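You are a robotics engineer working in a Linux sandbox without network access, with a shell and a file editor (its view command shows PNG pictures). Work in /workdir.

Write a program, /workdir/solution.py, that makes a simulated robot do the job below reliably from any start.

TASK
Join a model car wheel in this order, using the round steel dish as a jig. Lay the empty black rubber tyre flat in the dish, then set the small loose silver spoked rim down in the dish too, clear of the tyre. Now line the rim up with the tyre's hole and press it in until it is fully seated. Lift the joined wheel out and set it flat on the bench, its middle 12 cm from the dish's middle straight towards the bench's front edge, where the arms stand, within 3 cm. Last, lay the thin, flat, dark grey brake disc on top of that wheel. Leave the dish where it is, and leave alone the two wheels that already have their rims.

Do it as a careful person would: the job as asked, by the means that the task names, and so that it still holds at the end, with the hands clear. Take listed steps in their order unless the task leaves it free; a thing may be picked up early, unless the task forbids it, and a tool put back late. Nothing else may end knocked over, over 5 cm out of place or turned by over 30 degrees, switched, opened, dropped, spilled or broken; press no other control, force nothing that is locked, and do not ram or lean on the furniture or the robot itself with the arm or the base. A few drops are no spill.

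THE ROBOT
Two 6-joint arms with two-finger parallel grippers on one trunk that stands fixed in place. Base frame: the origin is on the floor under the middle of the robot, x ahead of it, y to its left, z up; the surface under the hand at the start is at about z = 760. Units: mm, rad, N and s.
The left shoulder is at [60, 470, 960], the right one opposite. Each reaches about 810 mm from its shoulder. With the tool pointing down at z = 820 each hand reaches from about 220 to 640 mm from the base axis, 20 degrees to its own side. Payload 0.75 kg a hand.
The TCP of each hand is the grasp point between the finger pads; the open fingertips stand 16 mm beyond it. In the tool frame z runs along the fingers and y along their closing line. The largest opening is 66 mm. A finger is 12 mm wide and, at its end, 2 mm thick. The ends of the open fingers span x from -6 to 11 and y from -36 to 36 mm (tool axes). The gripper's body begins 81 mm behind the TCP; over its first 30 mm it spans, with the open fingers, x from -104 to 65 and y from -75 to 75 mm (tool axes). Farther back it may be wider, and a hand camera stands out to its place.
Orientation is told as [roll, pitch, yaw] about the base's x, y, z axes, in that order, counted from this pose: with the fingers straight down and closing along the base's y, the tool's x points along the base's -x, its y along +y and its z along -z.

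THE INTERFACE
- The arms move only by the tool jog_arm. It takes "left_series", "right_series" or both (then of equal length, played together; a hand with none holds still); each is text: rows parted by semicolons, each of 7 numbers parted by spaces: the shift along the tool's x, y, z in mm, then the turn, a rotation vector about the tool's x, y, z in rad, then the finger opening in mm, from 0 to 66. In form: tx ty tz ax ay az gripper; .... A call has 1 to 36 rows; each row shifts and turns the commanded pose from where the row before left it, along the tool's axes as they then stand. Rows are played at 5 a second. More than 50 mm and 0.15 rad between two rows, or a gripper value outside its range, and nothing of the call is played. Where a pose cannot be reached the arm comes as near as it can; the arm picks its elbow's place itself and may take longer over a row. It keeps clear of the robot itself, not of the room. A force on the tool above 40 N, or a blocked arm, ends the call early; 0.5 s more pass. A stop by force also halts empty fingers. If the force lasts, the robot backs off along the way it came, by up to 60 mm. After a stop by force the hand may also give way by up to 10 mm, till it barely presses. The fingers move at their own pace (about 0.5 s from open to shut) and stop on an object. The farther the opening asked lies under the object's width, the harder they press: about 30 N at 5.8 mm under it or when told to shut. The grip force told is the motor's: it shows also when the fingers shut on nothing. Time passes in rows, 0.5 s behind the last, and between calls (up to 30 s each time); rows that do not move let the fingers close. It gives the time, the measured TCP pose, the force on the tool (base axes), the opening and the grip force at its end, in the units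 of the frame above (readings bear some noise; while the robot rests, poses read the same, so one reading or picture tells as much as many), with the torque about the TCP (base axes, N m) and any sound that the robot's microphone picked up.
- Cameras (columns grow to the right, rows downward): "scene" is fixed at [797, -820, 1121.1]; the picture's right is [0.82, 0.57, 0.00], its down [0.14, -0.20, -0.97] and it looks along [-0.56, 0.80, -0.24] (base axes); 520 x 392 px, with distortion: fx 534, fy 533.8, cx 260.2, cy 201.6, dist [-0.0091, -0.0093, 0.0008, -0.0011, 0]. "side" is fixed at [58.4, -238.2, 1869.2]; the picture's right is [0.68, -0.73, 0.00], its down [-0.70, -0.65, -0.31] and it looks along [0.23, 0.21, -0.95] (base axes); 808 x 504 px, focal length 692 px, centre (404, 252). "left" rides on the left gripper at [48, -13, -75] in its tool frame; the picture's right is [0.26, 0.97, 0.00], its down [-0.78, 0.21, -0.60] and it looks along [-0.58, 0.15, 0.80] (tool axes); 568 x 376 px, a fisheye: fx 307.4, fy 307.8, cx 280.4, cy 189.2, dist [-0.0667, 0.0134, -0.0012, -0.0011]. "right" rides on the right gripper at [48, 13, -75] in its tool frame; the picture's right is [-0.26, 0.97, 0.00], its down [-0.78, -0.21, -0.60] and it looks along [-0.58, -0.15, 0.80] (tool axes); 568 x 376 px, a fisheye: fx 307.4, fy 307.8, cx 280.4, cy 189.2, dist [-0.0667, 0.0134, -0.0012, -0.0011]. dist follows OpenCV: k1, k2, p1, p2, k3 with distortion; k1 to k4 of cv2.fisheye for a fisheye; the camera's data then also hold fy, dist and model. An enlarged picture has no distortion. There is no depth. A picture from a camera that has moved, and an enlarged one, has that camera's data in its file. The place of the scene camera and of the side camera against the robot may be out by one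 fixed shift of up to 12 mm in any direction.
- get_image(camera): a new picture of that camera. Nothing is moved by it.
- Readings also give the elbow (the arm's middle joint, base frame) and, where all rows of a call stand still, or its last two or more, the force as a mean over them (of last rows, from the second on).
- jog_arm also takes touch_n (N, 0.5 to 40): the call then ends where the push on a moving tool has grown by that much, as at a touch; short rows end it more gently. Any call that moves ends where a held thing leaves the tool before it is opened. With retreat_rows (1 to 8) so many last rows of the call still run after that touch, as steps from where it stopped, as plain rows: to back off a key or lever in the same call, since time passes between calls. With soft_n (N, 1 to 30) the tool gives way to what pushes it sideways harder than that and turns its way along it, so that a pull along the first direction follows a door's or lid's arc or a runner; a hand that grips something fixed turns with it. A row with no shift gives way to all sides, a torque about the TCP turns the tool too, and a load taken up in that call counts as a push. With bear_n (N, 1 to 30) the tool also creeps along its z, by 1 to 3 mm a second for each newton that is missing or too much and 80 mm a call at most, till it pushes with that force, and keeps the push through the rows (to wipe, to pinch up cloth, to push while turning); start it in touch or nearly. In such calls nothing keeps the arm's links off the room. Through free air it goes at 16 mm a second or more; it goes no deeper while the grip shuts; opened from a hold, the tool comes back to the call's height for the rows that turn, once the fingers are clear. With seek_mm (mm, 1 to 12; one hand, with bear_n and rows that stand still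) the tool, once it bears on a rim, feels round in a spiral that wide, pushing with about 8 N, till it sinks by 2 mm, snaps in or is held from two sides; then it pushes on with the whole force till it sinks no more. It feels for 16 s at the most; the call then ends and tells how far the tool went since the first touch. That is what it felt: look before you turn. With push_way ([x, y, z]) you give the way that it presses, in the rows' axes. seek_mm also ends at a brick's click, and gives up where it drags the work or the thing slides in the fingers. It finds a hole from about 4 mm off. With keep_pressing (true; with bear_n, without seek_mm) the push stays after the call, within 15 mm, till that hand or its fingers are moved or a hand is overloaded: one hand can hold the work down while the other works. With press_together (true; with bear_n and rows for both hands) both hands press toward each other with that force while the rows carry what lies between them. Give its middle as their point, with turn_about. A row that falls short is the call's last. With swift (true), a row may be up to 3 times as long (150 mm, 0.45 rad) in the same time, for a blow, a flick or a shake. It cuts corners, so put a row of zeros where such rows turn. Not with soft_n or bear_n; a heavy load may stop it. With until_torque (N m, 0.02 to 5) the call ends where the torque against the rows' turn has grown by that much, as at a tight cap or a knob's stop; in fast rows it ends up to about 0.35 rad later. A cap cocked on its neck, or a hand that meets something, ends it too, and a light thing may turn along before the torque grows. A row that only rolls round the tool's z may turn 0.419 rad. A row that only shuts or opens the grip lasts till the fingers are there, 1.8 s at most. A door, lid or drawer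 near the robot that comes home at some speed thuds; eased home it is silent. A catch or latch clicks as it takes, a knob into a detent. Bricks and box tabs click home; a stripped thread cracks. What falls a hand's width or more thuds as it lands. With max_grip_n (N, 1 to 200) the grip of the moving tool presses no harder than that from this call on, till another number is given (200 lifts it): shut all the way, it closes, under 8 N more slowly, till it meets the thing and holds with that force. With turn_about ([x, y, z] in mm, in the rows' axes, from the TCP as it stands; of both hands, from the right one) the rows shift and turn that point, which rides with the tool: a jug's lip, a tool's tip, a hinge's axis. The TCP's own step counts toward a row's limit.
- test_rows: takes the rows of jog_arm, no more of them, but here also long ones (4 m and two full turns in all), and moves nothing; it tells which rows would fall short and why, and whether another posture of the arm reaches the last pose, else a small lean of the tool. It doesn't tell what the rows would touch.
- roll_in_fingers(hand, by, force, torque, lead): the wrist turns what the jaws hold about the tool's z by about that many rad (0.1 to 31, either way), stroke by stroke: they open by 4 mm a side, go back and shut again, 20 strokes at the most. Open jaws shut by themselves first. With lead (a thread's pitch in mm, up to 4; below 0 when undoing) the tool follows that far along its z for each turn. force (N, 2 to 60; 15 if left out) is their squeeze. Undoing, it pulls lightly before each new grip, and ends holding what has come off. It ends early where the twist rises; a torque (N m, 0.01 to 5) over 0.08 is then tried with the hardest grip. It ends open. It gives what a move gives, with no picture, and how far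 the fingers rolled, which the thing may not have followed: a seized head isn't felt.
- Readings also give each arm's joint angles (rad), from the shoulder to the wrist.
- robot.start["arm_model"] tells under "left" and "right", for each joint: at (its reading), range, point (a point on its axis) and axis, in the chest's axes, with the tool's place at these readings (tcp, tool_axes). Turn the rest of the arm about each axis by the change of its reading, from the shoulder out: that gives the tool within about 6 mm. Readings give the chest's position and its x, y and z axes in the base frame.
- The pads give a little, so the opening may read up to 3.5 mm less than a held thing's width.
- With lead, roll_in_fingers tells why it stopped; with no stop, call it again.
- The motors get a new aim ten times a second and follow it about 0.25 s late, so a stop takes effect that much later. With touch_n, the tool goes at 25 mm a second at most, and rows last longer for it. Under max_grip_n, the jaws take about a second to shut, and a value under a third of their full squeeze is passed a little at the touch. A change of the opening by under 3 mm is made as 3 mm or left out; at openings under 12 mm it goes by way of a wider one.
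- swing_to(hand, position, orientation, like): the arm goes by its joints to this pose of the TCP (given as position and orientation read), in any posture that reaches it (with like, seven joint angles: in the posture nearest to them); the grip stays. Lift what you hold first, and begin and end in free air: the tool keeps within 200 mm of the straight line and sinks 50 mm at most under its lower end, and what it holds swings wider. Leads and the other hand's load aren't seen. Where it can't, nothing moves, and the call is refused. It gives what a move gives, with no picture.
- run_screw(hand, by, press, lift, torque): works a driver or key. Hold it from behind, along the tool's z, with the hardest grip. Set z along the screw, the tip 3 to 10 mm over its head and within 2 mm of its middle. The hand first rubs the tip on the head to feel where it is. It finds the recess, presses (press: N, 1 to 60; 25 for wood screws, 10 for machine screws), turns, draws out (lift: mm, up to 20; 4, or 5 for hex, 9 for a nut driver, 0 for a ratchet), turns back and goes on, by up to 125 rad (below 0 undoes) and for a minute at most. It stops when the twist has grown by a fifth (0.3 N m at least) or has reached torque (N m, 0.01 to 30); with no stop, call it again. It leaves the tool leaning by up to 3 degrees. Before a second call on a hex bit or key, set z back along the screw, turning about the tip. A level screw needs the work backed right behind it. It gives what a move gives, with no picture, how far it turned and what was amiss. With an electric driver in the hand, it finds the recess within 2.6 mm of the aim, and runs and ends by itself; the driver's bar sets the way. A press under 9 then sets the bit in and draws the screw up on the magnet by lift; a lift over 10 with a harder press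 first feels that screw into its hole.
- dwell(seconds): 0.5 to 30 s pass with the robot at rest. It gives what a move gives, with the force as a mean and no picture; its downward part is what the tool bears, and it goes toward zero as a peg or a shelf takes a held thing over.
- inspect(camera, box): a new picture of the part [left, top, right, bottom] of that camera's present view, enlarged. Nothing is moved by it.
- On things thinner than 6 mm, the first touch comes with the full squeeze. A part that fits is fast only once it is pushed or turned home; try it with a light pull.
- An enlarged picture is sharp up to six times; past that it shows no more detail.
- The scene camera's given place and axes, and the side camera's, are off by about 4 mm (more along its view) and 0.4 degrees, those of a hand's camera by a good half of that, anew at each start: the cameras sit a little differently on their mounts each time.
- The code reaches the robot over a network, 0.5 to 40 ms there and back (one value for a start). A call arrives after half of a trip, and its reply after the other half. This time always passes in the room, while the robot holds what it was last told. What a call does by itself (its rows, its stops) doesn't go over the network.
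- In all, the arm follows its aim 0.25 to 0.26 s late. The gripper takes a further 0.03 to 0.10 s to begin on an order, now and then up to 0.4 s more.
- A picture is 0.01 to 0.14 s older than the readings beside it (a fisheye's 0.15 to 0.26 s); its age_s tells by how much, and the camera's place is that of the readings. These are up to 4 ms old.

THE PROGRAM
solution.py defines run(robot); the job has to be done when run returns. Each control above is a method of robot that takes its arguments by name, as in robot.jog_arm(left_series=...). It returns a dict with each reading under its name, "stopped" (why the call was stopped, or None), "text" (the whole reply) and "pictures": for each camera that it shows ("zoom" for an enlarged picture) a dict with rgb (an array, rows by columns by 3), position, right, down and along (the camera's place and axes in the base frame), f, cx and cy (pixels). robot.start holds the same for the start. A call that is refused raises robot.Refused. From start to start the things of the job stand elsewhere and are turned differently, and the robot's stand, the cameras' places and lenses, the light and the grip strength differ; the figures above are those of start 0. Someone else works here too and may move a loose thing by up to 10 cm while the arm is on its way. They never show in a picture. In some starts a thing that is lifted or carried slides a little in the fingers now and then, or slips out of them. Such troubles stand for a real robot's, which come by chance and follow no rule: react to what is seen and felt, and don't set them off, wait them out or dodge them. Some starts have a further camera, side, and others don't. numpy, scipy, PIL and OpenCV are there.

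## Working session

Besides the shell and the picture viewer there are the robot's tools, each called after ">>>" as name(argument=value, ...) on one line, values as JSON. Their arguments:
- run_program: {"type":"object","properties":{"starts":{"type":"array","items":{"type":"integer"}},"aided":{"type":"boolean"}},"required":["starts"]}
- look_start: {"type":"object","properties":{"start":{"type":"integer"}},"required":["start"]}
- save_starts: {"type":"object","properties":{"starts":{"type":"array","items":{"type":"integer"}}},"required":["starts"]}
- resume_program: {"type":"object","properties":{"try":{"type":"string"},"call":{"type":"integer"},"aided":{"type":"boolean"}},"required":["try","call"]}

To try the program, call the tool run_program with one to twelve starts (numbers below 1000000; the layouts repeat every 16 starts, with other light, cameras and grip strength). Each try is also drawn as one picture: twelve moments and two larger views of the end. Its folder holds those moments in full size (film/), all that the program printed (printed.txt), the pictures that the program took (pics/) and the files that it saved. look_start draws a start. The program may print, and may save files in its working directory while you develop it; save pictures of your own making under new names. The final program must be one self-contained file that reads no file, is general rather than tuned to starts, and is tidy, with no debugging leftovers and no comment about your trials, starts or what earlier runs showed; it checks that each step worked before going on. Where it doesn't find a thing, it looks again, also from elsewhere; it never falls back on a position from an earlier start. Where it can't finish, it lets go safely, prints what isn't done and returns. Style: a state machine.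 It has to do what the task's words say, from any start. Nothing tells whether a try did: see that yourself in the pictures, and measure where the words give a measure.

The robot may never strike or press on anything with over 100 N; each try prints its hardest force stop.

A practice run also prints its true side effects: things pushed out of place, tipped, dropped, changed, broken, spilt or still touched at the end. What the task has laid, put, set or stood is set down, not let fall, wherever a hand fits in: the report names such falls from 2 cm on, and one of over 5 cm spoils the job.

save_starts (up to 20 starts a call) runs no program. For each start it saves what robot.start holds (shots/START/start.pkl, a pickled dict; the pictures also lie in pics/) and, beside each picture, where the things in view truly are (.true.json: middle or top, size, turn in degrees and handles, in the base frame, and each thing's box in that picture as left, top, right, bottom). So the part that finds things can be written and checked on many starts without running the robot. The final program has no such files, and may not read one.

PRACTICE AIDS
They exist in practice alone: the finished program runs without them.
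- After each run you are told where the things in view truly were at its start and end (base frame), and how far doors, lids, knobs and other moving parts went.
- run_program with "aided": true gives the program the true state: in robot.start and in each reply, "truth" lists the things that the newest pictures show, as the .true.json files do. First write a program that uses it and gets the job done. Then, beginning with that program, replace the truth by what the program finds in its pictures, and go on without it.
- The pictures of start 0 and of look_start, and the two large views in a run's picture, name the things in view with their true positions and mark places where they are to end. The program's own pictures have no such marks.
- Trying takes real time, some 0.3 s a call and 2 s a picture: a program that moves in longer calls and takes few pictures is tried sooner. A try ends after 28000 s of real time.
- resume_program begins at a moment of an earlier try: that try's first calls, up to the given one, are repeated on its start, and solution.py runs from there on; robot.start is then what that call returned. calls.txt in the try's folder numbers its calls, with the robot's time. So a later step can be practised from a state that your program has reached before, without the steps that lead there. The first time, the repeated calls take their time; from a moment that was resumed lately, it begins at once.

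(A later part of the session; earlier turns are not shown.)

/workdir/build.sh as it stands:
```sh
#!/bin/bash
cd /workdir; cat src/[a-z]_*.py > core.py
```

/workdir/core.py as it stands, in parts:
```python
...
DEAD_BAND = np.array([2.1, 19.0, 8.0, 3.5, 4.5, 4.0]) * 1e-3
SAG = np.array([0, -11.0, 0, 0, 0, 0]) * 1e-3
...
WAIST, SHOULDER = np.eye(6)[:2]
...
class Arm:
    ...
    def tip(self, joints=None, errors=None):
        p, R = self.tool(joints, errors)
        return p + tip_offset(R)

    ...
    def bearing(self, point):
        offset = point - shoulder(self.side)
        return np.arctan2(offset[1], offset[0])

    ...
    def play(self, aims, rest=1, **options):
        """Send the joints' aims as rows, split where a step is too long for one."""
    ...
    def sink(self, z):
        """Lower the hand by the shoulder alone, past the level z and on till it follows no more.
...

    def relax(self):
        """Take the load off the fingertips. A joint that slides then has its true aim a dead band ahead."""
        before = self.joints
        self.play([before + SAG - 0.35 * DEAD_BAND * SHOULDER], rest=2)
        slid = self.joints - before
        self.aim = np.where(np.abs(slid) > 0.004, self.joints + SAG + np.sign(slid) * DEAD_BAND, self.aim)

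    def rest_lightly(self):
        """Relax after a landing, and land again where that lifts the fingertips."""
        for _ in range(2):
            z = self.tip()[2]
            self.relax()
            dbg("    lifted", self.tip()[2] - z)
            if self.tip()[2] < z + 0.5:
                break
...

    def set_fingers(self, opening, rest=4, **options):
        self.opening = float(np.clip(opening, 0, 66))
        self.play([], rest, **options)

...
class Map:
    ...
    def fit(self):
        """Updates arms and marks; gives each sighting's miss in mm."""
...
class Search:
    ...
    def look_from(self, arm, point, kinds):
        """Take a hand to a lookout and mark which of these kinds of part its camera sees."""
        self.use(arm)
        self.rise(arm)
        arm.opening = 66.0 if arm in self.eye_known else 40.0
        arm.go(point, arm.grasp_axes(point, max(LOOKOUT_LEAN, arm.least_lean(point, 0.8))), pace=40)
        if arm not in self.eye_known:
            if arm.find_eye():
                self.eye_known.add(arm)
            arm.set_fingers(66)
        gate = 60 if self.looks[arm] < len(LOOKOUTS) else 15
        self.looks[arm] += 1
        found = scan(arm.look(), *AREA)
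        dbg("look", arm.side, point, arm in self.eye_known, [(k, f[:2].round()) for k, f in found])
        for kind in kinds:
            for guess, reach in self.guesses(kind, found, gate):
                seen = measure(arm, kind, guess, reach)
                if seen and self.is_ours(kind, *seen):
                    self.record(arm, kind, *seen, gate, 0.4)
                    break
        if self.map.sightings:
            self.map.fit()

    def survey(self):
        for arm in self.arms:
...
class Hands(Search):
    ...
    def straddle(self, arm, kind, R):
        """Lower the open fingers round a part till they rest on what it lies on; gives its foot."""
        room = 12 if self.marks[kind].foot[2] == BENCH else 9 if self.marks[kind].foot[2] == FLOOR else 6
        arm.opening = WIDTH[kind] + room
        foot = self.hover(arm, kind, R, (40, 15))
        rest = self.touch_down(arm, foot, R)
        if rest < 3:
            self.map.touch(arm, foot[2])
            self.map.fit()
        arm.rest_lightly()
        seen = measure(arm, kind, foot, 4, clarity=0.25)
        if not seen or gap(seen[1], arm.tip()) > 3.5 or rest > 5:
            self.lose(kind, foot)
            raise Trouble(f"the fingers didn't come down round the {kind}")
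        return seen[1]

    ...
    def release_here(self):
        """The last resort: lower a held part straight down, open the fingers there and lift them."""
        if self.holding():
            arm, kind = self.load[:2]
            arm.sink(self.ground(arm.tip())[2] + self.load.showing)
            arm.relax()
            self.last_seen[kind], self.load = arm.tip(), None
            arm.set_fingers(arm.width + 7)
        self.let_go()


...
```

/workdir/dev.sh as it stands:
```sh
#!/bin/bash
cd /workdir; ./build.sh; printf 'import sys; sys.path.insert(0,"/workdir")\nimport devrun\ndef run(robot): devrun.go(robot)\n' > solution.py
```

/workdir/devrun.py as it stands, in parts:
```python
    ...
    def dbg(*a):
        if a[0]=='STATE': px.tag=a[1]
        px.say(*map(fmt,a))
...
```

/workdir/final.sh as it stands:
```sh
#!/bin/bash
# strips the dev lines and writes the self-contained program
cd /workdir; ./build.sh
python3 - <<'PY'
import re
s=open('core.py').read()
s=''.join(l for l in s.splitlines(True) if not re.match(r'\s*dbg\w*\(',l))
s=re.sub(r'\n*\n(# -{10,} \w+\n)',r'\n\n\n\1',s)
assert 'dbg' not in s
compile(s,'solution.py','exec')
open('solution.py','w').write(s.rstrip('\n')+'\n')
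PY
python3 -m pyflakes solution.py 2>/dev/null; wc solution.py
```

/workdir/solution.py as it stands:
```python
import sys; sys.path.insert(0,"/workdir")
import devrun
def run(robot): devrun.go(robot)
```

```bash
cd /workdir && python3 - <<'EOF'
def sub(f,a,b):
    s=open(f).read(); assert s.count(a)==1,(f,a,s.count(a)); open(f,'w').write(s.replace(a,b))
C,F='src/c_arm.py','src/f_hands.py'
s=open(C).read(); a=s.index('    def relax'); b=s.index('    def set_fingers')
s=s[:a]+'''    def relax(self):
        """Take the load off the fingertips without lifting them."""
        self.play([self.joints + SAG - 0.35 * DEAD_BAND * SHOULDER], rest=2)

    def stay_down(self):
        """Relax after a landing; if the joints slide and lift the fingertips, land again and keep bearing."""
        before, z = self.joints, self.tip()[2]
        self.relax()
        dbg("    lifted", self.tip()[2] - z)
        if self.tip()[2] > z + 0.5:
            self.aim = self.aim + self.joints - before
            self.sink(z)

'''+s[b:]
open(C,'w').write(s)
sub(F,'''            self.map.fit()
        arm.rest_lightly()
''','''            self.map.fit()
        arm.stay_down()
''')
sub(F,'''R)
        arm.rest_lightly()
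''','''R)
        arm.relax()
''')
EOF
./final.sh; diff final_024.py solution.py
# test build: always take the new branch, so that every grip exercises it
./dev.sh; sed -i 's/if self.tip()\[2\] > z + 0.5:/if True:/' core.py; grep -n "if True" core.py
```

```text
 1370  7441 60474 solution.py
669a670,677
>     def stay_down(self):
>         """Relax after a landing; if the joints slide and lift the fingertips, land again and keep bearing."""
>         before, z = self.joints, self.tip()[2]
>         self.relax()
>         if self.tip()[2] > z + 0.5:
>             self.aim = self.aim + self.joints - before
>             self.sink(z)
> 
977c985
<         arm.relax()
---
>         arm.stay_down()
674:        if True:
```

>>> run_program(starts=[17,24,27,221], aided=true)

```text
start 17: the program ran to its end; ended at 260 s after 209 calls; force stops 0; side effects: none; picture: runs/029_start17/film.png
truly, at the start (base frame, mm): front model tyre middle [284.0, 70.0, 765.0], turned -80.0 degrees; steel parts dish middle [490.0, -72.0, 768.0], turned -90.0 degrees; front silver model wheel middle [390.0, 100.0, 764.0], turned -90.0 degrees; bench front strip top [315.0, 50.0, 760.0], turned -90.0 degrees; grey brake disc middle [436.0, -157.0, 762.0], turned 32.0 degrees; steel tweezers middle [456.0, -250.0, 764.0], turned -90.0 degrees; tweezers leaf middle [451.0, -250.0, 763.0], turned to -0.0 degrees (shut 0.0, open 4.0); red cabin tub middle [506.0, 102.0, 771.0], turned -70.0 degrees; black chassis pan middle [667.0, -105.0, 770.0], turned -90.0 degrees; red car seat middle [625.0, 251.0, 771.0], turned -150.0 degrees; small clear bag middle [630.0, 38.0, 763.0]; left-hand red intake duct middle [647.0, 215.0, 765.0], turned -52.0 degrees; grey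 sanding stick middle [465.0, 450.0, 762.0], turned -86.0 degrees; kit box lid middle [595.0, -432.0, 780.0], turned 0.0 degrees; red headlamp cover pair middle [658.0, 25.0, 761.0], turned -99.0 degrees
truly, at the end (base frame, mm): front model tyre middle [366.0, -73.0, 765.0], turned -96.0 degrees; steel parts dish middle [483.0, -73.0, 768.0], turned -89.0 degrees; front silver model wheel middle [366.0, -73.0, 765.0], turned -100.0 degrees; bench front strip top [315.0, 50.0, 760.0], turned -90.0 degrees; grey brake disc middle [366.0, -72.0, 771.0], turned 44.0 degrees; tweezers leaf middle [451.0, -250.0, 763.0], turned to -0.0 degrees (shut 0.0, open 4.0); steel tweezers middle [456.0, -250.0, 764.0], turned -90.0 degrees; grey sanding stick middle [465.0, 450.0, 762.0], turned -86.0 degrees; kit box lid middle [595.0, -432.0, 780.0], turned 0.0 degrees; red cabin tub middle [506.0, 102.0, 771.0], turned -70.0 degrees; red car seat middle [625.0, 251.0, 771.0], turned -150.0 degrees; steel paint stirrer middle [532.0, 628.0, 761.0], turned 0.0 degrees; left-hand red intake duct middle [647.0, 215.0, 765.0], turned -52.0 degrees; blue decal card middle [675.0, 425.0, 760.0], turned -90.0 degrees; open kit box middle [385.0, -715.0, 784.0], turned 180.0 degrees; yellow cement brush middle [551.0, 656.0, 763.0], turned 3.0 degrees
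truly, parts that move: tweezers leaf turns from 0 (shut) to 4 (open) degrees: -0 at the start, -0 to -0 on the way, -0 at the end
Done.

start 24: the program ran to its end; ended at 370 s after 289 calls; force stops 0; side effects: none; picture: runs/029_start24/film.png
truly, at the start (base frame, mm): front model tyre middle [342.0, 35.0, 765.0], turned -12.0 degrees; steel parts dish middle [465.0, 24.0, 768.0], turned -90.0 degrees; front silver model wheel middle [390.0, 150.0, 764.0], turned -90.0 degrees; bench front strip top [315.0, 100.0, 760.0], turned -90.0 degrees; grey brake disc middle [367.0, -185.0, 762.0], turned 113.0 degrees; steel tweezers middle [456.0, -200.0, 764.0], turned -90.0 degrees; tweezers leaf middle [451.0, -200.0, 763.0], turned to -0.0 degrees (shut 0.0, open 4.0); red cabin tub middle [506.0, 152.0, 771.0], turned -70.0 degrees; small clear bag middle [630.0, 88.0, 763.0]; red car seat middle [625.0, 301.0, 771.0], turned -150.0 degrees; red headlamp cover pair middle [658.0, 75.0, 761.0], turned -99.0 degrees; black chassis pan middle [667.0, -55.0, 770.0], turned -90.0 degrees; left-hand red intake duct middle [647.0, 265.0, 765.0], turned -52.0 degrees; kit box lid middle [595.0, -382.0, 780.0], turned 0.0 degrees; toothpick middle [687.0, 80.0, 766.0], turned -171.0 degrees; toothpick middle [698.0, 136.0, 761.0], turned -100.0 degrees
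truly, at the end (base frame, mm): front model tyre middle [347.0, 26.0, 765.0], turned -7.0 degrees; steel parts dish middle [466.0, 28.0, 768.0], turned -88.0 degrees; front silver model wheel middle [347.0, 26.0, 765.0], turned -108.0 degrees; bench front strip top [315.0, 100.0, 760.0], turned -90.0 degrees; grey brake disc middle [347.0, 26.0, 771.0], turned 127.0 degrees; tweezers leaf middle [451.0, -200.0, 763.0], turned to -0.0 degrees (shut 0.0, open 4.0); steel tweezers middle [456.0, -200.0, 764.0], turned -90.0 degrees; grey sanding stick middle [465.0, 500.0, 762.0], turned -86.0 degrees; kit box lid middle [595.0, -382.0, 780.0], turned 0.0 degrees; red cabin tub middle [506.0, 152.0, 771.0], turned -70.0 degrees; red car seat middle [625.0, 301.0, 771.0], turned -150.0 degrees; clear window piece middle [438.0, -639.0, 767.0], turned -170.0 degrees; open kit box middle [385.0, -665.0, 784.0], turned 180.0 degrees; left-hand red intake duct middle [647.0, 265.0, 765.0], turned -52.0 degrees; rear silver model wheel middle [413.0, -687.0, 767.0], turned -90.0 degrees; rear model tyre middle [413.0, -687.0, 767.0], turned -90.0 degrees
truly, parts that move: tweezers leaf turns from 0 (shut) to 4 (open) degrees: -0 at the start, -0 to -0 on the way, -0 at the end
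Setback: the fingers didn't come down round the rim
Setback: the disc isn't where it was
Done.

start 27: the program ran to its end; ended at 303 s after 227 calls; force stops 0; side effects: none; picture: runs/029_start27/film.png
truly, at the start (base frame, mm): front model tyre middle [418.0, -16.0, 765.0], turned 4.0 degrees; steel parts dish middle [538.0, -13.0, 768.0], turned -90.0 degrees; front silver model wheel middle [440.0, 150.0, 764.0], turned -90.0 degrees; bench front strip top [365.0, 100.0, 760.0], turned -90.0 degrees; grey brake disc middle [342.0, -112.0, 762.0], turned -14.0 degrees; tweezers leaf middle [501.0, -200.0, 763.0], turned to -0.0 degrees (shut 0.0, open 4.0); steel tweezers middle [506.0, -200.0, 764.0], turned -90.0 degrees; red cabin tub middle [556.0, 152.0, 771.0], turned -70.0 degrees; kit box lid middle [645.0, -382.0, 780.0], turned 0.0 degrees; black chassis pan middle [717.0, -55.0, 770.0], turned -90.0 degrees; instruction sheet middle [754.0, -187.0, 760.0], its own corners [[626.0, -96.0, 760.0], [625.0, -278.0, 760.0], [882.0, -279.0, 760.0], [883.0, -97.0, 760.0]], 100% lying open; small clear bag middle [680.0, 88.0, 763.0]
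truly, at the end (base frame, mm): front model tyre middle [418.0, -16.0, 765.0], turned 4.0 degrees; steel parts dish middle [538.0, -17.0, 768.0], turned -91.0 degrees; front silver model wheel middle [418.0, -16.0, 765.0], turned -107.0 degrees; bench front strip top [365.0, 100.0, 760.0], turned -90.0 degrees; grey brake disc middle [419.0, -16.0, 771.0], turned -15.0 degrees; tweezers leaf middle [501.0, -200.0, 763.0], turned to -0.0 degrees (shut 0.0, open 4.0); steel tweezers middle [506.0, -200.0, 764.0], turned -90.0 degrees; grey sanding stick middle [515.0, 500.0, 762.0], turned -86.0 degrees; kit box lid middle [645.0, -382.0, 780.0], turned 0.0 degrees; red cabin tub middle [556.0, 152.0, 771.0], turned -70.0 degrees; clear window piece middle [488.0, -639.0, 767.0], turned -170.0 degrees; open kit box middle [435.0, -665.0, 784.0], turned 180.0 degrees; red body shell middle [395.0, -711.0, 782.0], turned -92.0 degrees; red car seat middle [675.0, 301.0, 771.0], turned -150.0 degrees; rear silver model wheel middle [463.0, -687.0, 767.0], turned -90.0 degrees; rear model tyre middle [463.0, -687.0, 767.0], turned -90.0 degrees
truly, parts that move: tweezers leaf turns from 0 (shut) to 4 (open) degrees: -0 at the start, -0 to -0 on the way, -0 at the end
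Done.

start 221: the program ran to its end; ended at 324 s after 245 calls; force stops 0; side effects: none; picture: runs/029_start221/film.png
truly, at the start (base frame, mm): front model tyre middle [359.0, -5.0, 765.0], turned -35.0 degrees; steel parts dish middle [481.0, -21.0, 768.0], turned -90.0 degrees; front silver model wheel middle [390.0, 150.0, 764.0], turned -90.0 degrees; bench front strip top [315.0, 100.0, 760.0], turned -90.0 degrees; grey brake disc middle [380.0, 35.0, 762.0], turned 164.0 degrees; steel tweezers middle [456.0, -200.0, 764.0], turned -90.0 degrees; tweezers leaf middle [452.0, -200.0, 763.0], turned to -0.0 degrees (shut 0.0, open 4.0); red cabin tub middle [506.0, 153.0, 771.0], turned -70.0 degrees; red car seat middle [625.0, 301.0, 771.0], turned -150.0 degrees; left-hand red intake duct middle [647.0, 265.0, 765.0], turned -52.0 degrees; black chassis pan middle [667.0, -55.0, 770.0], turned -90.0 degrees; small clear bag middle [630.0, 88.0, 763.0]; grey sanding stick middle [465.0, 500.0, 762.0], turned -86.0 degrees; kit box lid middle [595.0, -382.0, 780.0], turned 0.0 degrees; red headlamp cover pair middle [658.0, 76.0, 761.0], turned -99.0 degrees; instruction sheet middle [704.0, -187.0, 760.0], its own corners [[576.0, -96.0, 760.0], [575.0, -278.0, 760.0], [832.0, -278.0, 760.0], [833.0, -97.0, 760.0]], 100% lying open
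truly, at the end (base frame, mm): front model tyre middle [364.0, -24.0, 765.0], turned -37.0 degrees; steel parts dish middle [484.0, -24.0, 768.0], turned -90.0 degrees; front silver model wheel middle [364.0, -24.0, 765.0], turned -111.0 degrees; bench front strip top [315.0, 100.0, 760.0], turned -90.0 degrees; grey brake disc middle [366.0, -24.0, 771.0], turned 165.0 degrees; tweezers leaf middle [452.0, -200.0, 763.0], turned to -0.0 degrees (shut 0.0, open 4.0); grey sanding stick middle [465.0, 500.0, 762.0], turned -86.0 degrees; steel tweezers middle [456.0, -200.0, 764.0], turned -90.0 degrees; kit box lid middle [595.0, -382.0, 780.0], turned 0.0 degrees; red cabin tub middle [506.0, 153.0, 771.0], turned -70.0 degrees; red car seat middle [625.0, 301.0, 771.0], turned -150.0 degrees; clear window piece middle [438.0, -639.0, 767.0], turned -170.0 degrees; open kit box middle [385.0, -665.0, 784.0], turned -180.0 degrees; left-hand red intake duct middle [647.0, 265.0, 765.0], turned -52.0 degrees; red body shell middle [345.0, -710.0, 782.0], turned -92.0 degrees; rear silver model wheel middle [413.0, -687.0, 767.0], turned -90.0 degrees
truly, parts that move: tweezers leaf turns from 0 (shut) to 4 (open) degrees: -0 at the start, -0 to -0 on the way, -0 at the end
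Done.
```

```bash
cd /workdir && grep -B9 -A2 TROUBLE runs/029_start24/log.txt | cut -c1-150; grep -h "grip disc\|showing" runs/029_start*/log.txt | tr '\n' ';'; ./final.sh; grep -c "if True" solution.py; diff final_024.py solution.py | wc -l
```

```text
[100]   truth set rim-tyre [-12.0 24.0 -1.0] disc-tyre [-110.0 -197.0 -7.0] tyre-dish [9.0 -13.0 1.0] dish [468.0 25.0 768.0] tilt (0 0 0)
[100] STATE insert_rim
[102]    measure rim [0.1 -0.4 0.0] 0.91
[104]    measure rim [0.0 0.1 0.0] 0.74
[107]     sink 0.69 0.61 29.87
[107]   down [1.0 -1.8 0.6] [3.0 30.0 7.0 1.0 -3.0 -1.0]
[108]     lifted 0.25
[110]     sink 0.23 0.23 28.39
[111]    measure rim [0.3 0.2 0.0] 0.69
[111] TROUBLE the fingers didn't come down round the rim
[111]   truth trouble rim-tyre [-12.0 24.0 -1.0] disc-tyre [-110.0 -197.0 -7.0] tyre-dish [9.0 -13.0 1.0] dish [468.0 25.0 768.0] tilt (0 0 0)
[112] STATE inspect_jig
--
[236]   grip tyre 24.80
[238]    measure dish [-1.9 2.6 0.0] 0.54 0.61
[241]    measure band [-0.2 0.1 0.0] 0.59
[245]     sink -0.20 -0.61 24.31
[245]   down [0.9 0.2 -0.6] [-2.0 24.0 0.0 -1.0 4.0 2.0]
[249]    measure band [1.1 0.2 0.0] 0.87
[249]   truth wheel rim-tyre [0.0 0.0 0.0] disc-tyre [19.0 -211.0 -3.0] tyre-dish [-118.0 -2.0 -3.0] dish [466.0 28.0 768.0] tilt (0 0 0)
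[249] STATE lay_disc
[252]    measure disc [-3.1 7.4 0.0] 0.00 1.00
[252] TROUBLE the disc isn't where it was
[252]   truth trouble rim-tyre [0.0 0.0 0.0] disc-tyre [41.0 -134.0 -3.0] tyre-dish [-118.0 -2.0 -3.0] dish [466.0 28.0 768.0] tilt (0 0 0)
[252] STATE set_wheel
[115]   showing 5.13 4.78;[191]   grip disc 11.80;[151]   showing 4.32 4.78;[225]   grip disc 11.70;[193]   showing 4.34 4.83;[268]   grip disc 11.80;[137]   showing 4.24 4.70;[209]   grip disc 11.70; 1370  7441 60474 solution.py
0
13
```

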